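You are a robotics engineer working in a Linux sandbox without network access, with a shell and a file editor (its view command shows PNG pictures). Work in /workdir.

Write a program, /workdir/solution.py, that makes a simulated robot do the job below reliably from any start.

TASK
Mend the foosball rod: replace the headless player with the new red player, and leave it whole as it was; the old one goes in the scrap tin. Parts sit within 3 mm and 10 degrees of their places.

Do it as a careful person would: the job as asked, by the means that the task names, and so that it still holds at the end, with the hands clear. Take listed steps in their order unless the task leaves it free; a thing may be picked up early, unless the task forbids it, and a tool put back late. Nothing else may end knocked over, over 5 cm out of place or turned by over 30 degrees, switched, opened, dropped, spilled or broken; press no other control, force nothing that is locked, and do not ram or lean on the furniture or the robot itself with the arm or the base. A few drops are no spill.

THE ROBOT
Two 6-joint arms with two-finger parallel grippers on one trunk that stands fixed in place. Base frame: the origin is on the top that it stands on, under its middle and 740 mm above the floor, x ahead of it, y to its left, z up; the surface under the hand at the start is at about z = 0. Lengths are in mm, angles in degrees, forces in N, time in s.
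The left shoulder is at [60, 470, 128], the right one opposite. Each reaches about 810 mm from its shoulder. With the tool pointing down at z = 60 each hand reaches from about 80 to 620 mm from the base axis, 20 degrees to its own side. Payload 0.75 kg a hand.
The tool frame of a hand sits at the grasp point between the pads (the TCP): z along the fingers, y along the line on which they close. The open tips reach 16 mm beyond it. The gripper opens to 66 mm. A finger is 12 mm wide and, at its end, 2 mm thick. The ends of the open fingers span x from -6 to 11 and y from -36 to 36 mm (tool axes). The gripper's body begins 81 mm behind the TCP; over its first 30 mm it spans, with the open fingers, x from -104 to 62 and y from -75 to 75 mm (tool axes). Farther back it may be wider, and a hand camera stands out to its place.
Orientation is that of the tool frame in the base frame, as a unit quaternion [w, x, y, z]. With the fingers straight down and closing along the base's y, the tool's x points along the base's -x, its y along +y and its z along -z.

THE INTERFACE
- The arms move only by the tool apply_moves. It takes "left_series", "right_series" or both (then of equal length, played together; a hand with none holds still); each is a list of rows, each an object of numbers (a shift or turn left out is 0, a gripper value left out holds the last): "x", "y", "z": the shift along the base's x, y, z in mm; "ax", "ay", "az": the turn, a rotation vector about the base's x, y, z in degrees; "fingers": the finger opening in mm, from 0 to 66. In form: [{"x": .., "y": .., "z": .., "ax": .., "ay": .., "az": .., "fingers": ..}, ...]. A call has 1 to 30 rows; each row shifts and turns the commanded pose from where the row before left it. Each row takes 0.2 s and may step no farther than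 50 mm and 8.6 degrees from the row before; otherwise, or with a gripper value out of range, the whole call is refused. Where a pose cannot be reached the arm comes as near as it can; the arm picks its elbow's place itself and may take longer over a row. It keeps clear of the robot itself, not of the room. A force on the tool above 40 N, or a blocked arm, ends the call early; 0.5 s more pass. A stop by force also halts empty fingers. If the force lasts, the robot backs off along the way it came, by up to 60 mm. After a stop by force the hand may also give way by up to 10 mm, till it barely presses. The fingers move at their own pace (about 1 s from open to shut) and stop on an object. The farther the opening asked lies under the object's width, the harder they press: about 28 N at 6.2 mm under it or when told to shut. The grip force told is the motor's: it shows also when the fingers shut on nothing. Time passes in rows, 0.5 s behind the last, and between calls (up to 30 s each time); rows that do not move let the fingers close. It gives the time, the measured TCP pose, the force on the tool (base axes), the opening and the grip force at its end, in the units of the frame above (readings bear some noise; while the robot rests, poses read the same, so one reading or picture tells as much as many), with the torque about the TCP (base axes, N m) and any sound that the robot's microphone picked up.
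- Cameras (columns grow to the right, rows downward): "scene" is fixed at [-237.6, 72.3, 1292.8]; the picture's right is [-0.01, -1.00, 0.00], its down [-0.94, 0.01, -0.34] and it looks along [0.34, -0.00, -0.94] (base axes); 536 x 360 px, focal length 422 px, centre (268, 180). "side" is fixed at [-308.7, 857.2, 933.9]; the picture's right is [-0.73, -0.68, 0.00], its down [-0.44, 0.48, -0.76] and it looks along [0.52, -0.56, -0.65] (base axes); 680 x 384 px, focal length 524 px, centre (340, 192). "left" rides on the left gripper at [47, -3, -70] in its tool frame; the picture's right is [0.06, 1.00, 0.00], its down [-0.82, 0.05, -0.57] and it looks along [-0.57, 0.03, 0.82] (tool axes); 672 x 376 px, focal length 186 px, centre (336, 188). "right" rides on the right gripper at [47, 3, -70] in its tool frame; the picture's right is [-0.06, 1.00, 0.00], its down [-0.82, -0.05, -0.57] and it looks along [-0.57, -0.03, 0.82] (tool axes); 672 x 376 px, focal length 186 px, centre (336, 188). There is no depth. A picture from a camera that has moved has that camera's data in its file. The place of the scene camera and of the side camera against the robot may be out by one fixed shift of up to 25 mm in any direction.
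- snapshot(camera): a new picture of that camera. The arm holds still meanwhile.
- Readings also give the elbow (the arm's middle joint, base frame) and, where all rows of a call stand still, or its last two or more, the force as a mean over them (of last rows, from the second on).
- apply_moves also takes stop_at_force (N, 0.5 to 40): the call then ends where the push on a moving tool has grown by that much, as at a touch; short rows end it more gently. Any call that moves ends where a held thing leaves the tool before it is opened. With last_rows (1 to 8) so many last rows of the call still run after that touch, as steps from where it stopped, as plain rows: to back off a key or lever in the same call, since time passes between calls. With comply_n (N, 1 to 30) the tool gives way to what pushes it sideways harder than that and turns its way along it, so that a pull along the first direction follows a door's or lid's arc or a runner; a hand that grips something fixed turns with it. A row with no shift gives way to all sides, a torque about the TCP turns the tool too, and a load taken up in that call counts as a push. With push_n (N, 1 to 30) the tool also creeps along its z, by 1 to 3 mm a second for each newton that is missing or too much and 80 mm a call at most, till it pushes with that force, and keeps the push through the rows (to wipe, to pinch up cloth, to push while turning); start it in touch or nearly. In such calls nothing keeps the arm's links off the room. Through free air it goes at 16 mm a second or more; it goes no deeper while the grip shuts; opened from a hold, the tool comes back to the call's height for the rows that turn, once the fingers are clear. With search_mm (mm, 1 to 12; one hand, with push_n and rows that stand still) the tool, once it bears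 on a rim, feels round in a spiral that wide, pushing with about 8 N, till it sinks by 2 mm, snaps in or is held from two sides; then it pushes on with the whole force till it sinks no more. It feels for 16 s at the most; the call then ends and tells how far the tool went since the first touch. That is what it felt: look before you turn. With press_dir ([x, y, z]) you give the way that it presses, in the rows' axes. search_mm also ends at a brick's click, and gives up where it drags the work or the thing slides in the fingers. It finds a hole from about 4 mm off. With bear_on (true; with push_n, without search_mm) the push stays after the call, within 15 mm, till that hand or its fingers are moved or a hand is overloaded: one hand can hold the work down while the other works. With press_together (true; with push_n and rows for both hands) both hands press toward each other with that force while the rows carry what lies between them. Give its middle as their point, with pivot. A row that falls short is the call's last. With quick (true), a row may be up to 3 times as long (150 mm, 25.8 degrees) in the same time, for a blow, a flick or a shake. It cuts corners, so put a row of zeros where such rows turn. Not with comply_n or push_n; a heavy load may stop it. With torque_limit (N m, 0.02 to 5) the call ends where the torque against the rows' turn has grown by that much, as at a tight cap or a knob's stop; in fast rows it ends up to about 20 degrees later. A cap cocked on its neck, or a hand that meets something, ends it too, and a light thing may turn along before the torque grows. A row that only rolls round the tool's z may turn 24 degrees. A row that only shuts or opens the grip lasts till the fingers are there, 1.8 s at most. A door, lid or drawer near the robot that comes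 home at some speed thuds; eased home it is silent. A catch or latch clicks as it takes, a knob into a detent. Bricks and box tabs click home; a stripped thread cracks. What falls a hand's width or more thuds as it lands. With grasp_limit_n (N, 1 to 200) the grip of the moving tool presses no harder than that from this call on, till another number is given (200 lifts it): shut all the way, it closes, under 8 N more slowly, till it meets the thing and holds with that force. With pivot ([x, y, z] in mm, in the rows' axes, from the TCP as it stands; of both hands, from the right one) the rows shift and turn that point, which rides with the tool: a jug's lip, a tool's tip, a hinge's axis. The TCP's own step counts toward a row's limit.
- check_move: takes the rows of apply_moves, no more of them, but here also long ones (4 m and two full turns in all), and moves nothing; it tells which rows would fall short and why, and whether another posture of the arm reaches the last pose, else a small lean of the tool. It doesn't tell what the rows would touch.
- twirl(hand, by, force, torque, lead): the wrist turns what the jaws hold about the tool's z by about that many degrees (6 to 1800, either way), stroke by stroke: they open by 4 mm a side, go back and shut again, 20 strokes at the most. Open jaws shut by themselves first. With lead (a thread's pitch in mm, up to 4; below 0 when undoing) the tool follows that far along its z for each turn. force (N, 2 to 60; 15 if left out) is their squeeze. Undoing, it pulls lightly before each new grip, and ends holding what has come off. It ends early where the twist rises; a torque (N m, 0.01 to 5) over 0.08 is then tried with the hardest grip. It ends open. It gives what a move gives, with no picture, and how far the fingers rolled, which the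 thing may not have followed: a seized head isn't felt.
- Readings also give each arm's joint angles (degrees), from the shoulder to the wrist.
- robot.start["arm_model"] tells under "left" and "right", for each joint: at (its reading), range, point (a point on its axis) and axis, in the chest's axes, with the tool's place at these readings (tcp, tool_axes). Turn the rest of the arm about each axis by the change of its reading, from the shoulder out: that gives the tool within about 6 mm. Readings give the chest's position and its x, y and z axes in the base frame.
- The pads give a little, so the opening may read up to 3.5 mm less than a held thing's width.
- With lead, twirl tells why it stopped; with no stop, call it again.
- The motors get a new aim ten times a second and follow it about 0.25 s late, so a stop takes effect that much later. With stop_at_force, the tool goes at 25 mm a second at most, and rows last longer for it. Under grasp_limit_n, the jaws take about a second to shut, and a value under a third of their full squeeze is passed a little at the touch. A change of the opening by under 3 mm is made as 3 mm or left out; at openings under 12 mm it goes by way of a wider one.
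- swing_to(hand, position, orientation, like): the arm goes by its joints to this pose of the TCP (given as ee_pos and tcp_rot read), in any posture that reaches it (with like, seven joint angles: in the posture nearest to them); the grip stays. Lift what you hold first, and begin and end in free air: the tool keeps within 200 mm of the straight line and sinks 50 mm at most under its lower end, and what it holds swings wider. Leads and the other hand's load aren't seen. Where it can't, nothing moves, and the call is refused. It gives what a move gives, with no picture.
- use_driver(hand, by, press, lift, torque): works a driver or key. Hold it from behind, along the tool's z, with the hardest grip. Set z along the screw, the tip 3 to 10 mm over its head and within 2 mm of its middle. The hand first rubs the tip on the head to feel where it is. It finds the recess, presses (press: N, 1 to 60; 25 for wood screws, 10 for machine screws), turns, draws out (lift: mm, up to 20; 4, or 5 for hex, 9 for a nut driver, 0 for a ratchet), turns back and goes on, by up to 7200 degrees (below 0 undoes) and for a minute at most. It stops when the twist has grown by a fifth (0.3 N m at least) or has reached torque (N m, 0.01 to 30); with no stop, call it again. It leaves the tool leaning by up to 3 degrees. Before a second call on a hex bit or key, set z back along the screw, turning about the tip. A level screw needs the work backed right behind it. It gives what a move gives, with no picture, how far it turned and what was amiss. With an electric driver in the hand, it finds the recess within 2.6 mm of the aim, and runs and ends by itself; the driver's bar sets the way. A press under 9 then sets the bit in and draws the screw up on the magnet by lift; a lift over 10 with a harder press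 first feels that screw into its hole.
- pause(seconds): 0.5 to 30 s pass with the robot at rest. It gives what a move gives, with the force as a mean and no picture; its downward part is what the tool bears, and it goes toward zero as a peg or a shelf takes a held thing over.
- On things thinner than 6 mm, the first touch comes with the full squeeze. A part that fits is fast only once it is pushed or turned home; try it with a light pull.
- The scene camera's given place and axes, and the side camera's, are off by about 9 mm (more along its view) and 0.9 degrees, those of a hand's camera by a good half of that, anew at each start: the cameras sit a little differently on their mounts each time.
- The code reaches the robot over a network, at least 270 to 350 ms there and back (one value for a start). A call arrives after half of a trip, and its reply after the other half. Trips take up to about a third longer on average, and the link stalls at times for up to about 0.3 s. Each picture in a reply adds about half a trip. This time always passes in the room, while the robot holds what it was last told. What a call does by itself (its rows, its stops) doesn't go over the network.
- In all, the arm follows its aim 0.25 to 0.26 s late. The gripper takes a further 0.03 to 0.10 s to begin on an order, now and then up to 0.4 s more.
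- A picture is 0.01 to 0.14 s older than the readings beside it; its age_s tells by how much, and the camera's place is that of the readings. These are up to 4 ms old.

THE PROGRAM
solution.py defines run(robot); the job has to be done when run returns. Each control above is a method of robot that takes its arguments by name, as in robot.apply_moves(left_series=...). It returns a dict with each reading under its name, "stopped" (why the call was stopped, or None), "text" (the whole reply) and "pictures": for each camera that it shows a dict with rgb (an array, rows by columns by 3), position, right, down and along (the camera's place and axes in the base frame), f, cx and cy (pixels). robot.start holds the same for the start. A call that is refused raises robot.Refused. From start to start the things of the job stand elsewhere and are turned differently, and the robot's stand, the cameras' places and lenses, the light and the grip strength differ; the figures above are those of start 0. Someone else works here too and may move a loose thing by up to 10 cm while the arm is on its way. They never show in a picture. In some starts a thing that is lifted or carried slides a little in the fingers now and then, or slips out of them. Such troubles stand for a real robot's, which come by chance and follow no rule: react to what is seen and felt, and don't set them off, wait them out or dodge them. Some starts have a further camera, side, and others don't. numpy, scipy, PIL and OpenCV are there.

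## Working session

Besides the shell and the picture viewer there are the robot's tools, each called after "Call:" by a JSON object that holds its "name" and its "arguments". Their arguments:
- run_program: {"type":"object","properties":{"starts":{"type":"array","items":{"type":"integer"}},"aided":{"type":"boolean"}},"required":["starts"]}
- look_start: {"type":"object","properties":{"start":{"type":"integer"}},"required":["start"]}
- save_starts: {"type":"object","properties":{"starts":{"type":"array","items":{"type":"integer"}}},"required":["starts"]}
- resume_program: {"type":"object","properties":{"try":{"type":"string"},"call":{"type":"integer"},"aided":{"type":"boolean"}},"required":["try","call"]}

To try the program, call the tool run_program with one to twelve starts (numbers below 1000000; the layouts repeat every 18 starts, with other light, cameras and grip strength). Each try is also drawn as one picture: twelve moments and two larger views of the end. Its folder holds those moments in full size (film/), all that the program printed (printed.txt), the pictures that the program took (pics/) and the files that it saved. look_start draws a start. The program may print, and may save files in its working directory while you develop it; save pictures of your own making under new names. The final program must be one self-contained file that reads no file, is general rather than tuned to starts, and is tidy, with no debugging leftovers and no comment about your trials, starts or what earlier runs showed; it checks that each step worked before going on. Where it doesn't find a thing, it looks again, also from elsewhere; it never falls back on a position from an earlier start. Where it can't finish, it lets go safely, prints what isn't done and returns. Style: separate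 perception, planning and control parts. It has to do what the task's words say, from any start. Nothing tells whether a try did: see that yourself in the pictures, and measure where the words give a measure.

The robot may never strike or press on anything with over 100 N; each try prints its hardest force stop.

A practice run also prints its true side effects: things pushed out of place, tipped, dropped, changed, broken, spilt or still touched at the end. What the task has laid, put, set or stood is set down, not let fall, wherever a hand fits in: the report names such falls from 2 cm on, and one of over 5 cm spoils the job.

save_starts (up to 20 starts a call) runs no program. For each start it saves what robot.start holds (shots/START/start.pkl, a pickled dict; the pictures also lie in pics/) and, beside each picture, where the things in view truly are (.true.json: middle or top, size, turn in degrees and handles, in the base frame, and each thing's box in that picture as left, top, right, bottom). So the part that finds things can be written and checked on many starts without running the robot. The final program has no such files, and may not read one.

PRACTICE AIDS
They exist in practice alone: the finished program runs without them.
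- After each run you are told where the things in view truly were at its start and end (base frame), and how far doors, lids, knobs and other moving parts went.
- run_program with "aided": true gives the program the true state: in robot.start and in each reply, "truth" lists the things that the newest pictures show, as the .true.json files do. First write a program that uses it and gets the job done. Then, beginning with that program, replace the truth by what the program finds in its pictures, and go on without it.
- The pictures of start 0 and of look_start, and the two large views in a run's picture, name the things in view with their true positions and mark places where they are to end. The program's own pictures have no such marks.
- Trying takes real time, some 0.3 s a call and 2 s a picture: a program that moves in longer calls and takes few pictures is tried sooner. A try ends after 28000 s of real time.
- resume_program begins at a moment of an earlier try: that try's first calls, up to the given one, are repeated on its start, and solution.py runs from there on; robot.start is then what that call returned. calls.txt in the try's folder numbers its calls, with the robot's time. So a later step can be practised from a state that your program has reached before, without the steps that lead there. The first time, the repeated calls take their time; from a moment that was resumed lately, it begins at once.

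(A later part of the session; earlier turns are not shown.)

```bash
cd /workdir; cat src/c_vision.py
```

```text
# ======================================================================
# Perception
# ======================================================================

class View:
    """A picture, with its colours balanced on the table, and the pose of its camera."""

    # For each label: its darkest and brightest shade, and how closely it keeps its hue.
    LABELS = {"wood": (0.42, 1.6, 1.5), "red": (0.33, 1.6, 1), "white": (0.45, 1.7, 1),
              "black": (0.1, 1.9, 1), "yellow": (0.4, 1.5, 1), "blue": (0.45, 2.0, 1)}
    PASSES_FOR = {"steel": ["white"], "grey": ["black"], "skin": ["wood"], "tin": ["white", "black", "blue"]}

    def __init__(self, picture):
        axes = np.c_[picture["right"], picture["down"], picture["along"]]
        self.pose = pose(picture["position"], Rotation.from_matrix(axes).as_matrix())
        self.focal = picture["f"]
        self.centre = np.array([picture["cx"] - 0.5, picture["cy"] - 0.5])
        self.image = cv2.GaussianBlur(picture["rgb"].astype(np.float32), (0, 0), 0.6)
        self.size = np.array(self.image.shape[1::-1])
        self.labels, self.masks = None, {}
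        self.balance()

    def balance(self):
        pixels = lattice(np.arange(4, self.size[0], 8), np.arange(4, self.size[1], 8))
        spots, colours = self.on_plane(pixels, 0), self.image[tuple(pixels.astype(int).T[::-1])]
        table = ((np.abs(spots[:, :2] - [250, 0]) < [300, 550]).all(axis=1)
                 & (colours[:, 0] > 1.2 * colours[:, 2]) & (colours[:, 1] > 60))
        if table.sum() > 30:
            self.image *= COLOURS["wood"] / np.median(colours[table], axis=0)

    def mask(self, colour):
        """1 where the picture shows this colour, else 0."""
        if self.labels is None:
            misses = []
            for name, (darkest, brightest, strictness) in self.LABELS.items():
                rgb = np.float32(COLOURS[name])
                shade = np.clip(self.image @ rgb / (rgb @ rgb), darkest, brightest)
                misses.append(strictness * np.linalg.norm(self.image - shade[..., None] * rgb, axis=-1))
            self.labels = np.argmin(misses, axis=0)
        if colour not in self.masks:
            wanted = [list(self.LABELS).index(name) for name in self.PASSES_FOR.get(colour, [colour])]
            self.masks[colour] = np.isin(self.labels, wanted).astype(np.float32)
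        return self.masks[colour]

    def inward(self, points):
        return (np.asarray(points, float) - self.pose[:3, 3]) @ self.pose[:3, :3]

    def project(self, points):
        P = self.inward(points)
        return P[..., :2] / np.maximum(P[..., 2:], 1.0) * self.focal + self.centre

    def rays(self, pixels):
        return np.c_[(pixels - self.centre) / self.focal, np.ones(len(pixels))] @ self.pose[:3, :3].T

    def on_plane(self, pixels, z):
        """Where the rays of these pixels meet the level z."""
        rays, eye = self.rays(np.atleast_2d(pixels)), self.pose[:3, 3]
        return eye + rays * (abs(z - eye[2]) / np.maximum(-rays[:, 2], 1e-3))[:, None]

    def inside(self, pixels, border=3):
        return ((pixels > border) & (pixels < self.size - 1 - border)).all(axis=-1)

    def cast(self, solids, pixels):
        """For each pixel, which solid it shows (-1 for none) and how deep."""
        rays, eye = self.rays(pixels), self.pose[:3, 3]
        units = rays / np.linalg.norm(rays, axis=1, keepdims=True)
        depth, who = np.full(len(rays), np.inf), np.full(len(rays), -1)
        for k, solid in enumerate(solids):
            to = solid.middle - eye
            near = np.flatnonzero(to @ to - (units @ to) ** 2 < solid.radius ** 2)
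            if not len(near):
                continue
            rate = rays[near] @ solid.planes[:, :3].T
            rate[rate == 0] = 1e-12
            t = -(solid.planes[:, :3] @ eye + solid.planes[:, 3]) / rate
            enter = np.where(rate < 0, t, 0).max(axis=1)
            hit = (enter < np.where(rate > 0, t, np.inf).min(axis=1)) & (enter < depth[near]) & (enter > 0)
            depth[near[hit]], who[near[hit]] = enter[hit], k
        return who, depth

    def shows(self, points, solids):
        """Which of the points are in the picture and not hidden by the solids."""
        pixels, depth = self.project(points), self.inward(points)[:, 2]
        return self.inside(pixels) & (depth > 10) & (self.cast(solids, pixels)[1] > depth)

    def blobs(self, colour, z, least, most, others=()):
        """The places, at height z, of patches of a colour between these areas, largest first."""
        mask = self.mask(colour).astype(np.uint8)
        if others:
            known = self.cast(others, np.c_[columns, rows])[0] >= 0
            mask[rows[known], columns[known]] = 0
            mask = cv2.morphologyEx(mask, cv2.MORPH_OPEN, np.ones((2, 2), np.uint8))
        _, _, stats, middles = cv2.connectedComponentsWithStats(mask)
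        if len(stats) < 2:
            return np.zeros((0, 3))
        spots, counts = self.on_plane(middles[1:], z), stats[1:, cv2.CC_STAT_AREA]
        depth, distance = self.inward(spots)[:, 2], np.linalg.norm(spots - self.pose[:3, 3], axis=1)
        areas = counts * depth ** 3 / distance / self.focal ** 2
        fits = (counts > 3) & (areas > least) & (areas < most) & (np.abs(spots[:, :2] - [250, 0]) < [450, 750]).all(1)
        return spots[fits][np.argsort(-areas[fits])]


def sample(image, pixels, border=cv2.BORDER_REPLICATE):
    pixels = np.clip(pixels, -9999, 9999).astype(np.float32)
    return cv2.remap(image, pixels[..., 0], pixels[..., 1], cv2.INTER_LINEAR, borderMode=border)


class Sketch:
    """The coloured points that a body shows to a camera, and a ring of table round it."""

    def __init__(self, view, solids, others=()):
        self.view, self.groups, self.shown = view, [], 0.0
        corners = np.vstack([solid.points for solid in solids])
        if view.inward(corners)[:, 2].min() < 10:
            return
        low, high = view.project(corners).min(axis=0), view.project(corners).max(axis=0)
        pitch = max(np.sqrt(np.prod(high - low)) / 30, 0.7)
        axes = [np.arange(a - 5 * pitch, b + 5 * pitch, pitch) for a, b in zip(low, high)]
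        pixels = lattice(*axes)
        who, depth = view.cast(solids, pixels)
        body = who >= 0
        cover = view.cast(others, pixels)[1]
        seen = body & view.inside(pixels, 0) & (cover > depth)
        if seen.sum() < 6:
            return
        self.shown = seen.sum() / body.sum()

        away = cv2.distanceTransform(np.uint8(~body).reshape(len(axes[0]), -1), cv2.DIST_L2, 3).ravel()
        ring = (away > 1.2) & (away < 4.6) & view.inside(pixels, 0) & np.isinf(cover)
        points = view.pose[:3, 3] + view.rays(pixels) * np.where(body, depth, depth[seen].mean())[:, None]
        colours = np.array(["" if solid.rough else solid.colour for solid in solids])[who]
        for colour in sorted(set(colours[seen]) - {""}):
            self.groups.append((colour, points[seen & (colours == colour)]))
        self.weights = np.sqrt([len(group) for _, group in self.groups])
        self.weights /= self.weights.sum()
        self.ring = points[ring]

    def agreement(self, motions):
        """How well body and ring match the picture after each of these motions."""
        def share(colour, points):
            moved = points @ motions[:, :3, :3].transpose(0, 2, 1) + motions[:, None, :3, 3]
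            return sample(self.view.mask(colour), self.view.project(moved), cv2.BORDER_CONSTANT).mean(axis=1)

        if not self.groups:
            return np.zeros((2, len(motions)))
        body = self.weights @ [share(*group) for group in self.groups]
        return np.array([body, share("wood", self.ring) if len(self.ring) > 5 else body])

    def scores(self, motions):
        body, ring = self.agreement(motions)
        return body * (0.4 + 0.6 * ring)

    def score(self):
        return float(self.scores(np.eye(4)[None])[0])

    def slide(self, frame, spread, rounds=6):
        """The motion, within about spread along and about frame's axes, that scores best."""
        mean, width, count = np.zeros(6), np.array(spread, float), 120
        for _ in range(rounds):
            steps = mean + width * RANDOM.standard_normal((count, 6))
            moves = np.tile(np.eye(4), (count, 1, 1))
            moves[:, :3, :3], moves[:, :3, 3] = rot(steps[:, 3:]), steps[:, :3]
            scores = self.scores(frame @ moves @ inv(frame)) - 0.004 * ((steps / spread) ** 2).sum(axis=1)
            best = steps[np.argsort(-scores)[:12]]
            mean, width = best.mean(axis=0), 0.25 * width + 0.8 * best.std(axis=0)
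        return motion_about(frame, mean)


class Outline:
    """Points on the visible outlines of some solids, and the change of colour across them."""

    def __init__(self, view, solids, others=(), spacing=2.0):
        rims = [(np.zeros(0, int), np.zeros((0, 3)), np.zeros((0, 2)))]
        for k, solid in enumerate(solids):
            if not solid.rough and view.inward(solid.points)[:, 2].min() > 10:
                points, normals = self.rim(view, solid, spacing)
                rims.append((np.full(len(points), k), points, normals))
        who, points, normals = (np.concatenate(column) for column in zip(*rims))
        pixels = view.project(points)
        seen = view.inside(pixels)
        who, points, normals, pixels = who[seen], points[seen], normals[seen], pixels[seen]

        scene = [*solids, *others]
        hits, depths = view.cast(scene, np.vstack([pixels + d * normals for d in (-1.5, -0.1, 1.5)]))
        (within, at, beyond), depth = hits.reshape(3, -1), depths.reshape(3, -1)[2]
        names = np.array([solid.colour for solid in scene] + ["wood"])
        colours = np.array([COLOURS[name] for name in names], float)
        change, contrast = self.telling_apart(colours[who], colours[beyond])
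        seen = ((within == who) & (at == who) & (depth > view.inward(points)[:, 2] - 1)
                & (contrast > 35) & (names[beyond] != "mirror"))
        self.points, self.normals, self.pixels = points[seen], normals[seen], pixels[seen]
        self.change, self.contrast = change[seen], contrast[seen]

    @staticmethod
    def telling_apart(inner, outer):
        """The way through colour space from inner to outer: by hue, which shadows keep, unless one is dark."""
        a, b = (np.linalg.norm(rgb, axis=1, keepdims=True) for rgb in (inner, outer))
        change = np.where(np.minimum(a, b) < 120, outer - inner, outer / b - inner / a)
        change /= np.linalg.norm(change, axis=1, keepdims=True) + 1e-9
        return change, (change * (outer - inner)).sum(axis=1)

    @staticmethod
    def rim(view, solid, spacing):
        pixels, depth = view.project(solid.points), view.inward(solid.points)[:, 2]
        i = cv2.convexHull(pixels.astype(np.float32), returnPoints=False)[:, 0]
        j = np.roll(i, -1)
        sides = pixels[j] - pixels[i]
        lengths = np.linalg.norm(sides, axis=1) + 1e-9
        ends = np.r_[0, np.cumsum(lengths)]
        marks = np.arange(spacing / 2, ends[-1], spacing)
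        side = np.searchsorted(ends, marks) - 1
        i, j, part = i[side], j[side], (marks - ends[side]) / lengths[side]
        part = (part * depth[i] / (part * depth[i] + (1 - part) * depth[j]))[:, None]
        normals = np.c_[sides[side, 1], -sides[side, 0]] / lengths[side, None]
        return solid.points[i] * (1 - part) + solid.points[j] * part, normals

    def find_edges(self, view, reach):
        """How far out along its normal each point's edge lies, and how clear it is."""
        t = np.arange(-reach - 1, reach + 1.01, 0.5)
        strips = sample(view.image, self.pixels[:, None] + t[:, None] * self.normals[:, None])
        profile = np.einsum("ntc,nc->nt", strips, self.change)
        slope, t = profile[:, 2:] - profile[:, :-2], t[1:-1]
        best = (slope * np.exp(-0.5 * (t / (1.2 * reach)) ** 2))[:, 1:-1].argmax(axis=1) + 1
        a, b, c = (slope[np.arange(len(best)), best + d] for d in (-1, 0, 1))
        offset = t[best] + 0.5 * np.clip(0.5 * (a - c) / np.minimum(a - 2 * b + c, -1e-6), -1, 1)
        return offset, np.clip(b / (0.12 * self.contrast), 0, 1) ** 2 * (b > 0.04 * self.contrast)


class Fit:
    """Finds the motion that lays the outlines of some solids on the edges in a picture.

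    slack says by how much they may be off, along and about the axes of frame;
    quality is the share of their outline that ends on edges.
    """

    def __init__(self, view, solids, frame, slack, others=(), reaches=(6, 4, 3, 2, 2)):
        self.motion, self.quality, self.count = np.eye(4), 0.0, 0
        self.information = np.zeros((6, 6))
        prior, now = np.diag(1.0 / np.square(np.array(slack, float))), frame
        for reach in reaches:
            outline = Outline(view, placed(solids, self.motion), others)
            self.count = len(outline.points)
            if self.count < 8:
                self.quality = 0.0
                return
            offset, clear = outline.find_edges(view, reach)
            normals, local = outline.normals, apply(inv(now), outline.points)
            goal = (outline.pixels * normals).sum(axis=1) + offset
            for narrowing in range(2, 6):
                points = apply(now, local)
                P = view.inward(points)
                miss = goal - (view.project(points) * normals).sum(axis=1)
                pull = np.c_[normals, -(normals * P[:, :2]).sum(axis=1) / P[:, 2]] * view.focal / P[:, 2:]
                pull = pull @ view.pose[:3, :3].T @ now[:3, :3]
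                J = np.c_[pull, np.radians(np.cross(local, pull))]
                weight = clear / (1 + (miss * narrowing / reach) ** 2) / max(1.0, reach / 3) ** 2
                self.information = J.T @ (J * weight[:, None])
                so_far = step_between(np.eye(4), inv(frame) @ now)
                change = np.linalg.solve(self.information + prior, J.T @ (weight * miss) - prior @ so_far)
                now = now @ pose(change[:3], rot(change[3:]))
            self.motion = now @ inv(frame)
            self.quality = float((clear * (np.abs(miss) < 1.0)).mean())


class Sighting:
    """A body's pose in one picture, found from a guess: by colours if that is rough, then by edges."""

    def __init__(self, view, solids, guess, frame, slack, others=(), spread=None):
        if spread is not None:
            motion = Sketch(view, placed(solids, guess), others).slide(frame, spread)
            guess, frame = motion @ guess, motion @ frame
        fit = Fit(view, placed(solids, guess), frame, slack, others)
        self.pose, self.quality = fit.motion @ guess, fit.quality
        sketch = Sketch(view, placed(solids, self.pose), others)
        self.score, self.shown = sketch.score(), sketch.shown
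        self.body = sketch.agreement(np.eye(4)[None])[0, 0]
        self.merit = (self.score + 0.5 * self.quality) / 1.5 if self.shown > 0.45 else 0.0


def best_of(sightings, least):
    best = max(sightings, key=lambda sighting: sighting.merit, default=None)
    return best if best is not None and best.merit > least else None


def likeliest(view, solids, poses, others=()):
    return max(poses, key=lambda T: Sketch(view, placed(solids, T), others).score())


def spot_stand(view, others=()):
    """The vice with the whole rod, anywhere in a picture whose camera's pose is only roughly known."""
    sightings = []
    for spot in [*view.blobs("yellow", ROD_TOP, 120, 1200, others)[:3], *view.blobs("blue", 30, 80, 4000, others)[:3]]:
        poses = []
        for yaw in range(0, 360, 45):
            T = pose(spot * [1, 1, 0], spin(yaw))
            frame = raised(T, spot[2])
            poses.append(Sketch(view, placed(WHOLE_ROD, T), others).slide(frame, (12, 12, 6, 3, 3, 15), 4) @ T)
        T = likeliest(view, WHOLE_ROD, poses, others)
        sightings.append(Sighting(view, WHOLE_ROD, T, raised(T, 150), (10, 10, 10, 3, 3, 5), others, (4, 4, 5, 2, 2, 5)))
    return best_of(sightings, 0.45)


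def spot_tin(view, others=()):
    sightings = []
    for spot in view.blobs("white", 15, 3000, 22000, others)[:4]:
        T = likeliest(view, TIN, [pose(spot * [1, 1, 0], spin(yaw)) for yaw in range(0, 180, 20)], others)
        sightings.append(Sighting(view, TIN, T, T, (8, 8, 1, 0.1, 0.1, 4), others, (15, 15, 1, 0.1, 0.1, 8)))
    return best_of(sightings, 0.62)


def spot_on_table(view, kind, T, others, rough):
    """A part that lies on the table at about pose T."""
    yaw_slack = 0.01 if kind.round and abs(T[2, 2]) > 0.7 else 8
    spread = (4, 4, 1, 0.01, 0.01, yaw_slack) if rough else None
    return Sighting(view, kind.solids, T, pose(apply(T, kind.middle)), (5, 5, 1, 0.01, 0.01, yaw_slack), others, spread)


def spot_parts(view, kind, others=()):
    """All parts of a kind that lie on the table, in whatever way."""
    found, area = [], kind.width * kind.height
    for spot in view.blobs(kind.colour, kind.height / 2, 0.2 * area, 4 * area, others)[:8]:
        sightings = []
        for rest in kind.rests:
            yaws = [0] if kind.round and abs(rest[2, 2]) > 0.7 else range(0, 360, 20)
            T = likeliest(view, kind.solids, [pose(spot * [1, 1, 0], spin(yaw)) @ rest for yaw in yaws], others)
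            sightings.append(spot_on_table(view, kind, T, others, True))
        sightings[0].merit += 0.04
        found.append(best_of(sightings, 0.58))
    return [sighting for sighting in found if sighting]


def fit_mount(view, told, gap):
    """The hand camera's true pose on the hand, from how it sees the fingers, and how well that fits."""
    view.pose, best = told, None
    for shift in ([0, 0, 0], [6, 0, 0], [-6, 0, 0], [0, 0, 7], [0, 0, -7], [0, 6, 0], [0, -6, 0]):
        fit = Fit(view, placed(fingers_at(gap), pose(shift)), np.eye(4), (15, 15, 15, 0.05, 0.05, 0.05),
                  reaches=(25, 20, 14, 10, 6, 4, 3, 2))
        if best is None or fit.quality > best[1]:
            best = inv(fit.motion @ pose(shift)) @ told, fit.quality
        if best[1] > 0.75:
            break
    return best


class Calibration:
    """Learns where the fingers truly are, against the vice, for a reading of the arm.

    A Gaussian process: offsets of the joints, of the tool and of the vice's
    assumed place, and a remainder that changes slowly with the pose.
    """

    SPREAD = np.array([0.5, 0.5, 0.5, 2.5, 2.5, 2.5, 4, 3, 3, 1, 1, 1, 30, 30, 1, 0.2, 0.2, 10])
    REMAINDER = np.array([1.0, 1.0, 1.0, 0.25, 0.25, 0.25])
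    NOISE = np.array([0.15, 0.15, 0.2, 0.05, 0.05, 0.05])

    def __init__(self, kin):
        self.kin, self.vice, self.sights = kin, np.zeros(3), []

    def features(self, read, q):
        tool, world = np.kron(np.eye(2), read[:3, :3]), np.eye(6)
        world[:3, 3:] = -np.radians(cross_matrix(read[:3, 3] - self.vice))
        place = np.r_[read[:3, 3] / 120.0, read[:3, :3].ravel() / 1.2]
        return np.hstack([self.kin.chain(q)[1], tool, world]) * self.SPREAD, place

    def covariance(self, basis, places):
        near = np.exp(-0.5 * ((places[:, None] - self.places) ** 2).sum(axis=2))
        return basis @ self.basis.T + np.kron(near, np.diag(self.REMAINDER ** 2))

    def learn(self, read, q, true, information):
        noise = np.linalg.inv(information + 1e-4 * np.eye(6)) + np.diag(self.NOISE ** 2)
        self.sights = self.sights[:10] + self.sights[10:][-50:] + [(read, q, true, noise)]
        self.update()

    def update(self):
        bases, places = zip(*(self.features(read, q) for read, q, _, _ in self.sights))
        self.basis, self.places = np.vstack(bases), np.array(places)
        K = self.covariance(self.basis, self.places) + block_diag(*(sight[3] for sight in self.sights))
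        self.weights = np.linalg.solve(K, np.concatenate([step_between(s[0], s[2]) for s in self.sights]))

    def recentre(self):
        """Moves the frame onto the robot's own, and returns that motion."""
        x, y, _, _, _, yaw = (self.SPREAD * (self.basis.T @ self.weights))[-6:]
        motion = inv(motion_about(pose(self.vice), np.array([x, y, 0, 0, 0, yaw])))
        self.vice = apply(motion, self.vice)
        self.sights = [(read, q, motion @ true, noise) for read, q, true, noise in self.sights]
        self.update()
        return motion

    def error(self, read, q):
        if not self.sights:
            return np.zeros(6)
        basis, place = self.features(read, q)
        return self.covariance(basis, place[None]) @ self.weights

    def true(self, read, q):
        return stepped(read, self.error(read, q))

    def reading(self, true, q):
        """The pose and joint angles, near q, that are read when the hand is at pose true."""
        read = true
        for _ in range(3):
            q = self.kin.inverse(read, q)
            if q is None:
                raise Setback("a pose is out of the arm's reach")
            read = stepped(true, -self.error(read, q))
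        return read, q
```

```bash
cd /workdir; cat src/d_world.py src/e_plan.py
```

```text
class Part:
    """One part. place is "rod", "table", "hand" or "tin", or None while it is lost."""

    def __init__(self, name, kind, T, place):
        self.name, self.kind, self.pose, self.place = name, kind, T, place
        self.in_hand, self.was_over_rod, self.failed_grips = None, False, 0

    def solids(self):
        return placed(self.kind.solids, self.pose)

    def middle(self):
        return apply(self.pose, self.kind.middle)

    def upright(self):
        return self.pose[2, 2] > 0.9


class Bench:
    """What is known of the things on the table."""

    CELL, CORNER, SHAPE = 10.0, np.array([-200.0, -800.0]), (95, 161)

    def __init__(self, stand):
        self.stand, self.tin = stand, None
        self.stack = [Part(name, kind, raised(stand, seat), "rod") for name, kind, seat in STACK]
        self.new = Part("new player", PLAYER, stand, None)
        self.cells = np.c_[lattice(*map(range, self.SHAPE)) * self.CELL + self.CORNER, np.zeros(np.prod(self.SHAPE))]
        self.bare, self.pale = np.zeros((2, *self.SHAPE), bool)
        self.tall = np.zeros((0, 3))

    def shift(self, motion):
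        self.stand = motion @ self.stand
        for part in self.stack:
            part.pose = motion @ part.pose

    def parts(self, *places):
        return [part for part in [*self.stack, self.new] if part.place in places]

    def rod(self, but=None):
        return placed(VICE, self.stand) + [s for part in self.parts("rod") if part is not but for s in part.solids()]

    def beside_rod(self, but=None):
        solids = [s for part in self.parts("table", "tin") if part is not but for s in part.solids()]
        return solids + (placed(TIN, self.tin) if self.tin is not None else [])

    def next_seat(self, but=None):
        """The height of the top of what is on the rod."""
        return STACK[len([part for part in self.parts("rod") if part is not but])][2]

    def obstacles(self, but=None):
        points = [apply(self.stand, VICE_SKIN), self.tall]
        points += [apply(part.pose, part.kind.skin) for part in self.parts("rod", "table") if part is not but]
        return np.vstack(points + ([apply(self.tin, TIN_RIM)] if self.tin is not None else []))

    def chart(self, views):
        """Notes where the table is bare, and takes large pale things on it for tall ones."""
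        for view, others in views:
            shown = view.shows(self.cells, others) & (np.linalg.norm(self.cells - view.pose[:3, 3], axis=1) < 800)
            pixels = view.project(self.cells).reshape(*self.SHAPE, 2)
            self.bare |= shown.reshape(self.SHAPE) & (sample(view.mask("wood"), pixels) > 0.9)
            self.pale |= shown.reshape(self.SHAPE) & (sample(view.mask("white"), pixels) > 0.5)
        tall = self.pale & ~self.bare
        tall &= (np.linalg.norm(self.cells - self.tin[:3, 3], axis=1) > 130).reshape(self.SHAPE)
        tall = cv2.morphologyEx(np.uint8(tall), cv2.MORPH_CLOSE, np.ones((3, 3), np.uint8))
        tall = cv2.morphologyEx(tall, cv2.MORPH_OPEN, np.ones((6, 6), np.uint8))
        edge = self.cells[(tall > cv2.erode(tall, np.ones((3, 3), np.uint8))).ravel()][::3]
        self.tall = (edge[:, None] + np.arange(10, 280, 30)[:, None] * UP).reshape(-1, 3)

    def bare_share(self, spot, radius):
        return self.bare.ravel()[np.linalg.norm(self.cells[:, :2] - spot[:2], axis=1) < radius].mean()


class Eye:
    """Keeps the bench and the hand's true pose up to date with the hand's camera."""

    def __init__(self, robot, arm, calibration):
        self.robot, self.arm, self.calibration, self.bench = robot, arm, calibration, None
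        self.first = View(robot.start["pictures"][arm.side])
        self.told = inv(arm.pose) @ self.first.pose
        self.mount, self.mount_quality = fit_mount(self.first, self.told, arm.gap)
        self.first.reading = arm.pose, arm.q, arm.gap

    def hand(self):
        return self.calibration.true(self.arm.pose, self.arm.q)

    def snapshot(self):
        view = View(self.robot.snapshot(camera=self.arm.side)["pictures"][self.arm.side])
        self.arm.locate(view.pose @ inv(self.told))
        view.reading = self.arm.pose, self.arm.q, self.arm.gap
        if self.mount_quality < 0.75 and self.arm.gap > 60:
            self.mount, self.mount_quality = fit_mount(view, self.told, self.arm.gap)
        return self.place_camera(view)

    def place_camera(self, view):
        read, q, gap = view.reading
        view.hand = self.calibration.true(read, q)
        view.pose, view.fingers = view.hand @ self.mount, placed(fingers_at(gap), view.hand)
        for part in self.bench.parts("hand") if self.bench else []:
            part.pose = view.hand @ part.in_hand
        return view

    def known(self, view, but=None):
        """All solids that may stand in the picture."""
        held = [s for part in self.bench.parts("hand") if part is not but for s in part.solids()]
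        return view.fingers + held + self.bench.rod(but) + self.bench.beside_rod(but)

    def look(self, rough=False):
        view = self.snapshot()
        view.anchored = self.anchor(view, rough)
        return view

    def anchor(self, view, rough):
        """Learns the hand's true pose from how the picture shows the vice and the rod."""
        rod, frame = self.bench.rod(), pose(view.hand[:3, 3])
        others = view.fingers + [s for part in self.bench.parts("hand") for s in part.solids()] + self.bench.beside_rod()
        if not view.shows(apply(self.bench.stand, [[0, 0, 7.5], [0, 0, 90]]), view.fingers).any():
            return False
        slide = Sketch(view, rod, others).slide(frame, (5, 5, 4, 3, 3, 3), 8) if rough else np.eye(4)
        slack = (8, 8, 6, 3, 3, 3) if rough else (3, 3, 3, 1, 1, 1)
        fit = Fit(view, placed(rod, slide), slide @ frame, slack, others, (8, 6, 4, 3, 2, 2))
        if fit.quality < 0.6 or fit.count < 80:
            return False
        self.calibration.learn(*view.reading[:2], inv(fit.motion @ slide) @ view.hand, fit.information)
        self.place_camera(view)
        return True

    def meet_stand(self, view):
        """Starts the calibration on the stand, if the picture shows it."""
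        seen = spot_stand(view, view.fingers)
        if seen is None or seen.quality < 0.6:
            return False
        stand = pose(apply(seen.pose, ROD_TOP * UP) * [1, 1, 0], spin(heading(seen.pose[:3, 0])))
        self.bench = Bench(stand)
        self.calibration.vice, self.calibration.sights = stand[:3, 3], []
        self.calibration.learn(*view.reading[:2], stand @ inv(seen.pose) @ view.hand, 0.3 * np.eye(6))
        return self.anchor(self.place_camera(view), False)

    def see_held(self, view, part, slack):
        """Measures how a part sits in the fingers."""
        others, guess = self.known(view, part), view.hand @ part.in_hand
        frame = pose(apply(guess, part.kind.tip * UP), view.hand[:3, :3])
        seen = Sighting(view, part.kind.solids, guess, frame, slack, others)
        if seen.quality < 0.7:
            again = Sighting(view, part.kind.solids, guess, frame, (3, 0.7, 3, 0.5, 5, 0.7), others, (4, 0.5, 4, 0.1, 10, 0.1))
            seen = again if again.merit > seen.merit + 0.08 else seen
        if seen.quality < 0.35:
            return False
        part.pose, part.in_hand = seen.pose, inv(view.hand) @ seen.pose
        return True

    def see_on_rod(self, view, part, heights):
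        """Looks for a part on the rod at about these heights."""
        others, kind = self.known(view, part), part.kind
        poses = [raised(self.bench.stand, z) for z in heights]
        guess = likeliest(view, kind.solids, poses, others)
        slack = (0.7, 0.7, 2, 0.3, 0.3, 0.01 if kind.round else 4)
        seen = Sighting(view, kind.solids, guess, guess, slack, others)
        if seen.quality < 0.45 or seen.body < 0.6:
            return False
        part.pose, part.place = seen.pose, "rod"
        return True

    def see_on_table(self, view, part):
        """Looks for a part where it was, then anywhere in the picture."""
        others = self.known(view, part)
        seen = None
        if part.place == "table":
            seen = best_of([spot_on_table(view, part.kind, part.pose, others, False)], 0.72)
        if seen is None:
            def rank(sighting):
                return sighting.merit - norm(sighting.pose[:2, 3] - part.pose[:2, 3]) / 2000
            seen = max(spot_parts(view, part.kind, others), key=rank, default=None)
        if seen is None:
            return False
        part.pose, part.place = seen.pose, "table"
        return True

    def sees_bare(self, view, spot, part):
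        """Whether the table is bare where a part is to stand, as far as the picture shows."""
        low, high = part.kind.corners.min(axis=0) - 12, part.kind.corners.max(axis=0) + 12
        points = apply(spot, lattice(np.arange(low[0], high[0], 4), np.arange(low[1], high[1], 4), [0]))
        points = points[view.shows(points, self.known(view))]
        return len(points) < 10 or sample(view.mask("wood"), view.project(points)[None]).mean() > 0.7

    def see_tin(self, views):
        earlier, self.bench.tin = self.bench.tin, None
        seen = best_of(filter(None, (spot_tin(view, self.known(view)) for view in views)), 0.66)
        self.bench.tin = seen.pose if seen else earlier
        return seen is not None

    def hints(self, spot):
        """Rough places at which the fixed cameras show what spot(view, others) looks for."""
        places = []
        for camera in ("scene", "side"):
            if camera in self.robot.start["pictures"]:
                view = View(self.robot.snapshot(camera=camera)["pictures"][camera])
                stand = spot_stand(view)
                if stand and self.bench:
                    view.pose = self.bench.stand @ inv(stand.pose) @ view.pose
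                places += [seen.pose[:3, 3] for seen in spot(view) if seen]
        return places


# ======================================================================
# Planning
# ======================================================================

def hand_boxes(gap):
    """The hand as boxes in the tool's frame, each a low and a high corner; the fingers come first."""
    finger = [(6, 5, 2, TIP), (11, 11, -14, 2), (19, 21, -36, -14), (26, 29, -81, -36)]
    boxes = [[(-x, min(s * gap / 2, s * (gap / 2 + y)), low), (x, max(s * gap / 2, s * (gap / 2 + y)), high)]
             for x, y, low, high in finger for s in (-1, 1)]
    boxes += [[(-21, -76, -111), (21, 76, -81)], [(21, -25, -100), (62, 25, -74)],
              [(-40, -27, -145), (20, 27, -92)], [(-106, -30, -148), (-52, 30, -103)],
              [(-36, -36, -236), (36, 36, -138)]]
    return np.array(boxes, float)


def from_boxes(points, boxes):
    out = np.abs(points[:, None] - boxes.mean(axis=1)) - (boxes[:, 1] - boxes[:, 0]) / 2
    return np.linalg.norm(np.maximum(out, 0), axis=2).min(axis=1)


def from_segment(points, a, b):
    along = np.clip((points - a) @ (b - a) / ((b - a) @ (b - a)), 0, 1)
    return np.linalg.norm(points - a - along[:, None] * (b - a), axis=1)


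class Space:
    """Tells how much room the arm has among the things, at one opening and with one load."""

    def __init__(self, kin, obstacles, gap, held=None):
        self.kin, self.obstacles, self.boxes, self.held = kin, obstacles, hand_boxes(gap), held
        self.corners = np.vstack([lattice(*box.T) for box in self.boxes[6:]])
        x, y, _ = kin.shoulder
        plate = [(x + 85 * np.cos(a), y + 85 * np.sin(a), 0, 18) for a in np.arange(24) * np.pi / 12]
        column = [(x, y, z, 52) for z in range(20, 140, 25)]
        mast = [(0, 0, z, 52 if z < 110 else 26) for z in range(20, 620, 25)]
        self.own = np.array(plate + column + mast, float)

    def room(self, T, q):
        shoulder, elbow, wrist = self.kin.chain(q)[2][[1, 2, 4]]
        links = min(from_segment(self.obstacles, *link).min() for link in ((shoulder, elbow), (elbow, wrist))) - 42
        near = self.obstacles[np.linalg.norm(self.obstacles - apply(T, -100 * UP), axis=1) < 215]
        balls = np.vstack([np.c_[near, np.ones(len(near))], self.own,
                           np.c_[np.linspace(shoulder, elbow, 8), np.full(8, 28.0)]])
        points = apply(inv(T), balls[:, :3])
        distance = from_boxes(points, self.boxes)
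        if self.held is not None:
            corners = self.held.kind.corners
            box = np.array([[corners.min(axis=0), corners.max(axis=0)]])
            distance = np.minimum(distance, from_boxes(apply(inv(self.held.in_hand), points), box))
        return min(links, (distance - balls[:, 3]).min(), apply(T, self.corners)[:, 2].min(), 60.0)

    def room_at(self, T):
        q = self.kin.solve(T)
        return -1.0 if q is None else self.room(T, q)

    def room_above(self, T, height):
        """The least room on the way straight down to pose T from this height."""
        least = 60.0
        for z in np.linspace(0, height, int(height / 25) + 2):
            least = min(least, self.room_at(raised(T, z)))
            if least <= 0:
                break
        return least

    def route(self, start, q_start, goal):
        """Joint angles, the last for pose goal, between which the arm can sweep freely."""
        q_goal = self.kin.solve(goal)
        if q_goal is None:
            raise Setback("a pose is out of the arm's reach")
        ends = [(start[:3, 3], self.room(start, q_start)), (goal[:3, 3], self.room(goal, q_goal))]
        floor = min(start[2, 3], goal[2, 3], 85) - 3

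        def free(a, b, slope):
            for q in np.linspace(a, b, int(self.way(a, b) / 14) + 2):
                T = self.kin.forward(q)
                need = min(28, *(room - 2 + slope * norm(T[:3, 3] - end) for end, room in ends))
                if T[2, 3] < floor or self.room(T, q) < need:
                    return False
            return True

        if free(q_start, q_goal, 0.25):
            return [q_goal]
        for slope in (0.25, 0.1, 0.03):
            nodes = np.array([q_start, q_goal, *self.stopovers(q_start, q_goal)])
            cost, checked = self.way(nodes[:, None], nodes) + 40, set()
            for _ in range(150):
                before = dijkstra(cost, indices=1, return_predecessors=True)[1]
                if before[0] < 0:
                    break
                chain = [0]
                while chain[-1] != 1:
                    chain.append(before[chain[-1]])
                for i, j in zip(chain, chain[1:]):
                    if (i, j) not in checked and not free(nodes[i], nodes[j], slope):
                        cost[i, j] = cost[j, i] = np.inf
                        break
                    checked.add((i, j))
                else:
                    return list(nodes[chain[1:]])
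        raise Setback("there is no free way for the arm")

    @staticmethod
    def way(a, b):
        """About how far the hand moves between two sets of joint angles."""
        return np.linalg.norm((a - b) * [7, 7, 6, 3, 3, 2], axis=-1)

    def stopovers(self, q_start, q_goal):
        """Roomy postures above, beside and between the two ends of a way."""
        poses = [at_height(self.kin.forward(q), z) for q in (q_start, q_goal) for z in (110, 200, 270, 300, 330)]
        for share in np.clip(RANDOM.uniform(-0.6, 1.6, 70), 0, 1):
            T = self.kin.forward(q_start + share * (q_goal - q_start))
            T = shifted(T, [*RANDOM.uniform(-110, 110, 2), 0])
            poses.append(at_height(T, RANDOM.uniform(min(T[2, 3], 300), 345)))
        postures = [(T, self.kin.solve(T)) for T in poses]
        return [q for T, q in postures if q is not None and self.room(T, q) > 22]


def holding(point, yaw, lean=0.0):
    """The pose of the hand whose fingers end at point."""
    return pose(point, tool_axes(yaw, lean)) @ pose(-TIP * UP)


class Planner:
    """Chooses grips, places and lookouts."""

    SPARE = 22.0  # by how much the fingers open wider than a part
    SCRAP_LEAN = 35.0

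    def __init__(self, kin, bench):
        self.kin, self.bench = kin, bench

    def space(self, gap, held=None, but=None):
        return Space(self.kin, self.bench.obstacles(but), gap, held)

    def yaw(self):
        return heading(self.bench.stand[:3, 0])

    def grip_on_rod(self, part):
        """The headless player is taken aslant, as only a leaning hand reaches far enough to the tin."""
        lean = self.SCRAP_LEAN if part.kind is HEADLESS else 0.0
        grip = holding(apply(part.pose, part.kind.tip * UP), self.yaw(), lean)
        return grip if lean else at_height(grip, max(grip[2, 3], LOWEST_ON_ROD))

    def grips_on_table(self, part):
        """The grips that have room, the handiest first."""
        kind, options = part.kind, []
        point = apply(part.pose, kind.tip * UP)
        own_yaw = self.yaw() if kind.round else heading(part.pose[:3, 0])
        for turn in range(-150, 181, 30) if kind.round else (0, 180):
            for lean in (0, 15, -15, 28, -28, 40):
                for twist in (0,) if kind.round else (0, 20, -20):
                    cost = abs(turn) / 30 + (abs(lean) / 4 + 8 if lean else 0) + abs(twist) / 1.5
                    options.append((cost, holding(point, own_yaw + turn + twist, lean), abs(twist) / 2))
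        ranked = []
        for cost, grip, wider in sorted(options, key=lambda option: option[0]):
            if len(ranked) >= 4 and cost > sorted(entry[0] for entry in ranked)[3]:
                break
            gap = kind.width + self.SPARE + wider
            room = self.space(gap, but=part).room_above(grip, 55)
            if room > 4:
                ranked.append((cost + 3 * max(0.0, 16 - room), grip, gap))
        return [entry[1:] for entry in sorted(ranked, key=lambda entry: entry[0])]

    def parking(self, part, shunned=()):
        """The pose for a held part on bare table near the vice, with room to put it down and take it again."""
        bench, kind = self.bench, part.kind
        vice, shoulder = bench.stand[:3, 3], self.kin.shoulder * [1, 1, 0]
        taken = [other.middle() for other in bench.parts("table")]
        loaded, empty = self.space(kind.width + self.SPARE, part), self.space(kind.width + self.SPARE)
        body = -0 * UP if kind.round else spin(self.yaw()) @ [-12, 0, 0]
        reach = 25 if kind.round else 60

        def cost(spot):
            crowding = sum(max(0.0, 105 - norm((spot - other)[:2])) for other in taken)
            return (norm(spot - vice) + 0.6 * abs(norm(spot - shoulder) - 360) + 1.5 * crowding
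                    + 150 * (1 - bench.bare_share(spot, 110)))

        spots = [vice + [x, y, 0] for x, y in lattice(*[range(-260, 261, 20)] * 2) if 100 < np.hypot(x, y) < 260]
        spots = [spot for spot in spots if bench.bare_share(spot + body, reach + 10) > 0.95
                 and all(norm((spot - other)[:2]) > 60 for other in shunned)]
        spots.sort(key=cost)
        for least in (24, 12):
            for spot in spots:
                for turn in (0, 180):
                    T = pose(spot, spin(self.yaw() + turn))
                    if (loaded.room_above(T @ inv(part.in_hand), 55) > least
                            and empty.room_above(holding(spot + kind.tip * UP, self.yaw() + turn), 55) > least):
                        return T
        raise Trouble(f"there is no room on the table for the {part.name}")

    def scrapping(self, part):
        """The pose of the hand that sets a held part on the floor of the tin."""
        space, tin = self.space(part.kind.width + 12, part), self.bench.tin
        outward = heading(tin[:3, 3] - self.kin.shoulder)
        facing, best = part.in_hand, (6.0, None)
        level = inv(facing) @ pose(R=np.eye(3))
        own = heading(-level[:3, 0]) if abs(level[2, 0]) < 0.95 else 0.0
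        for tilt in (0, 20, 35):
            for yaw in outward + np.arange(-60, 61, 15):
                turn = spin(yaw) @ rot([0, -tilt, 0]) @ spin(-own)
                corners = part.kind.corners @ turn.T
                low, high = corners.min(axis=0), corners.max(axis=0)
                for x, y in lattice((-22, 0, 22), (-8, 8)):
                    spot = apply(tin, [x, y, TIN_FLOOR]) - [*(low + high)[:2] / 2, low[2]]
                    T = pose(spot, turn) @ level
                    merit = min(space.room_above(T, 45), 20) - tilt / 5 - abs(yaw - outward) / 60
                    if merit > best[0]:
                        best = merit, T
        if best[1] is None:
            raise Setback("the hand finds no room at the scrap tin")
        return best[1]

    def lookout(self, target, yaws, heights=(320, 295), gap=66.0):
        """A pose from which the camera looks down on target, or None."""
        space = self.space(gap) if self.bench else Space(self.kin, np.array([[0.0, 0, -500]]), gap)
        for back in (30, 110, 200):
            for yaw in yaws:
                for z in heights:
                    T = pose([*(target - spin(yaw) @ [back, 0, 0])[:2], z], tool_axes(yaw))
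                    if space.room_at(T) > 25:
                        return T
        return None

    def lookouts(self, targets, heights=(320, 295)):
        """Lookouts on these places, and then on all the table within reach."""
        shoulder = self.kin.shoulder
        inward = -np.sign(shoulder[1])
        sweep = [shoulder + spin(inward * angle) @ [out, 0, 0] for out in (330, 500) for angle in (75, 45, 15, 100)]
        for target in [*targets, *sweep]:
            outward = heading(target - shoulder)
            T = self.lookout(target, outward + np.array([0, 45, -45, 90, -90]), heights)
            if T is not None:
                yield T
```

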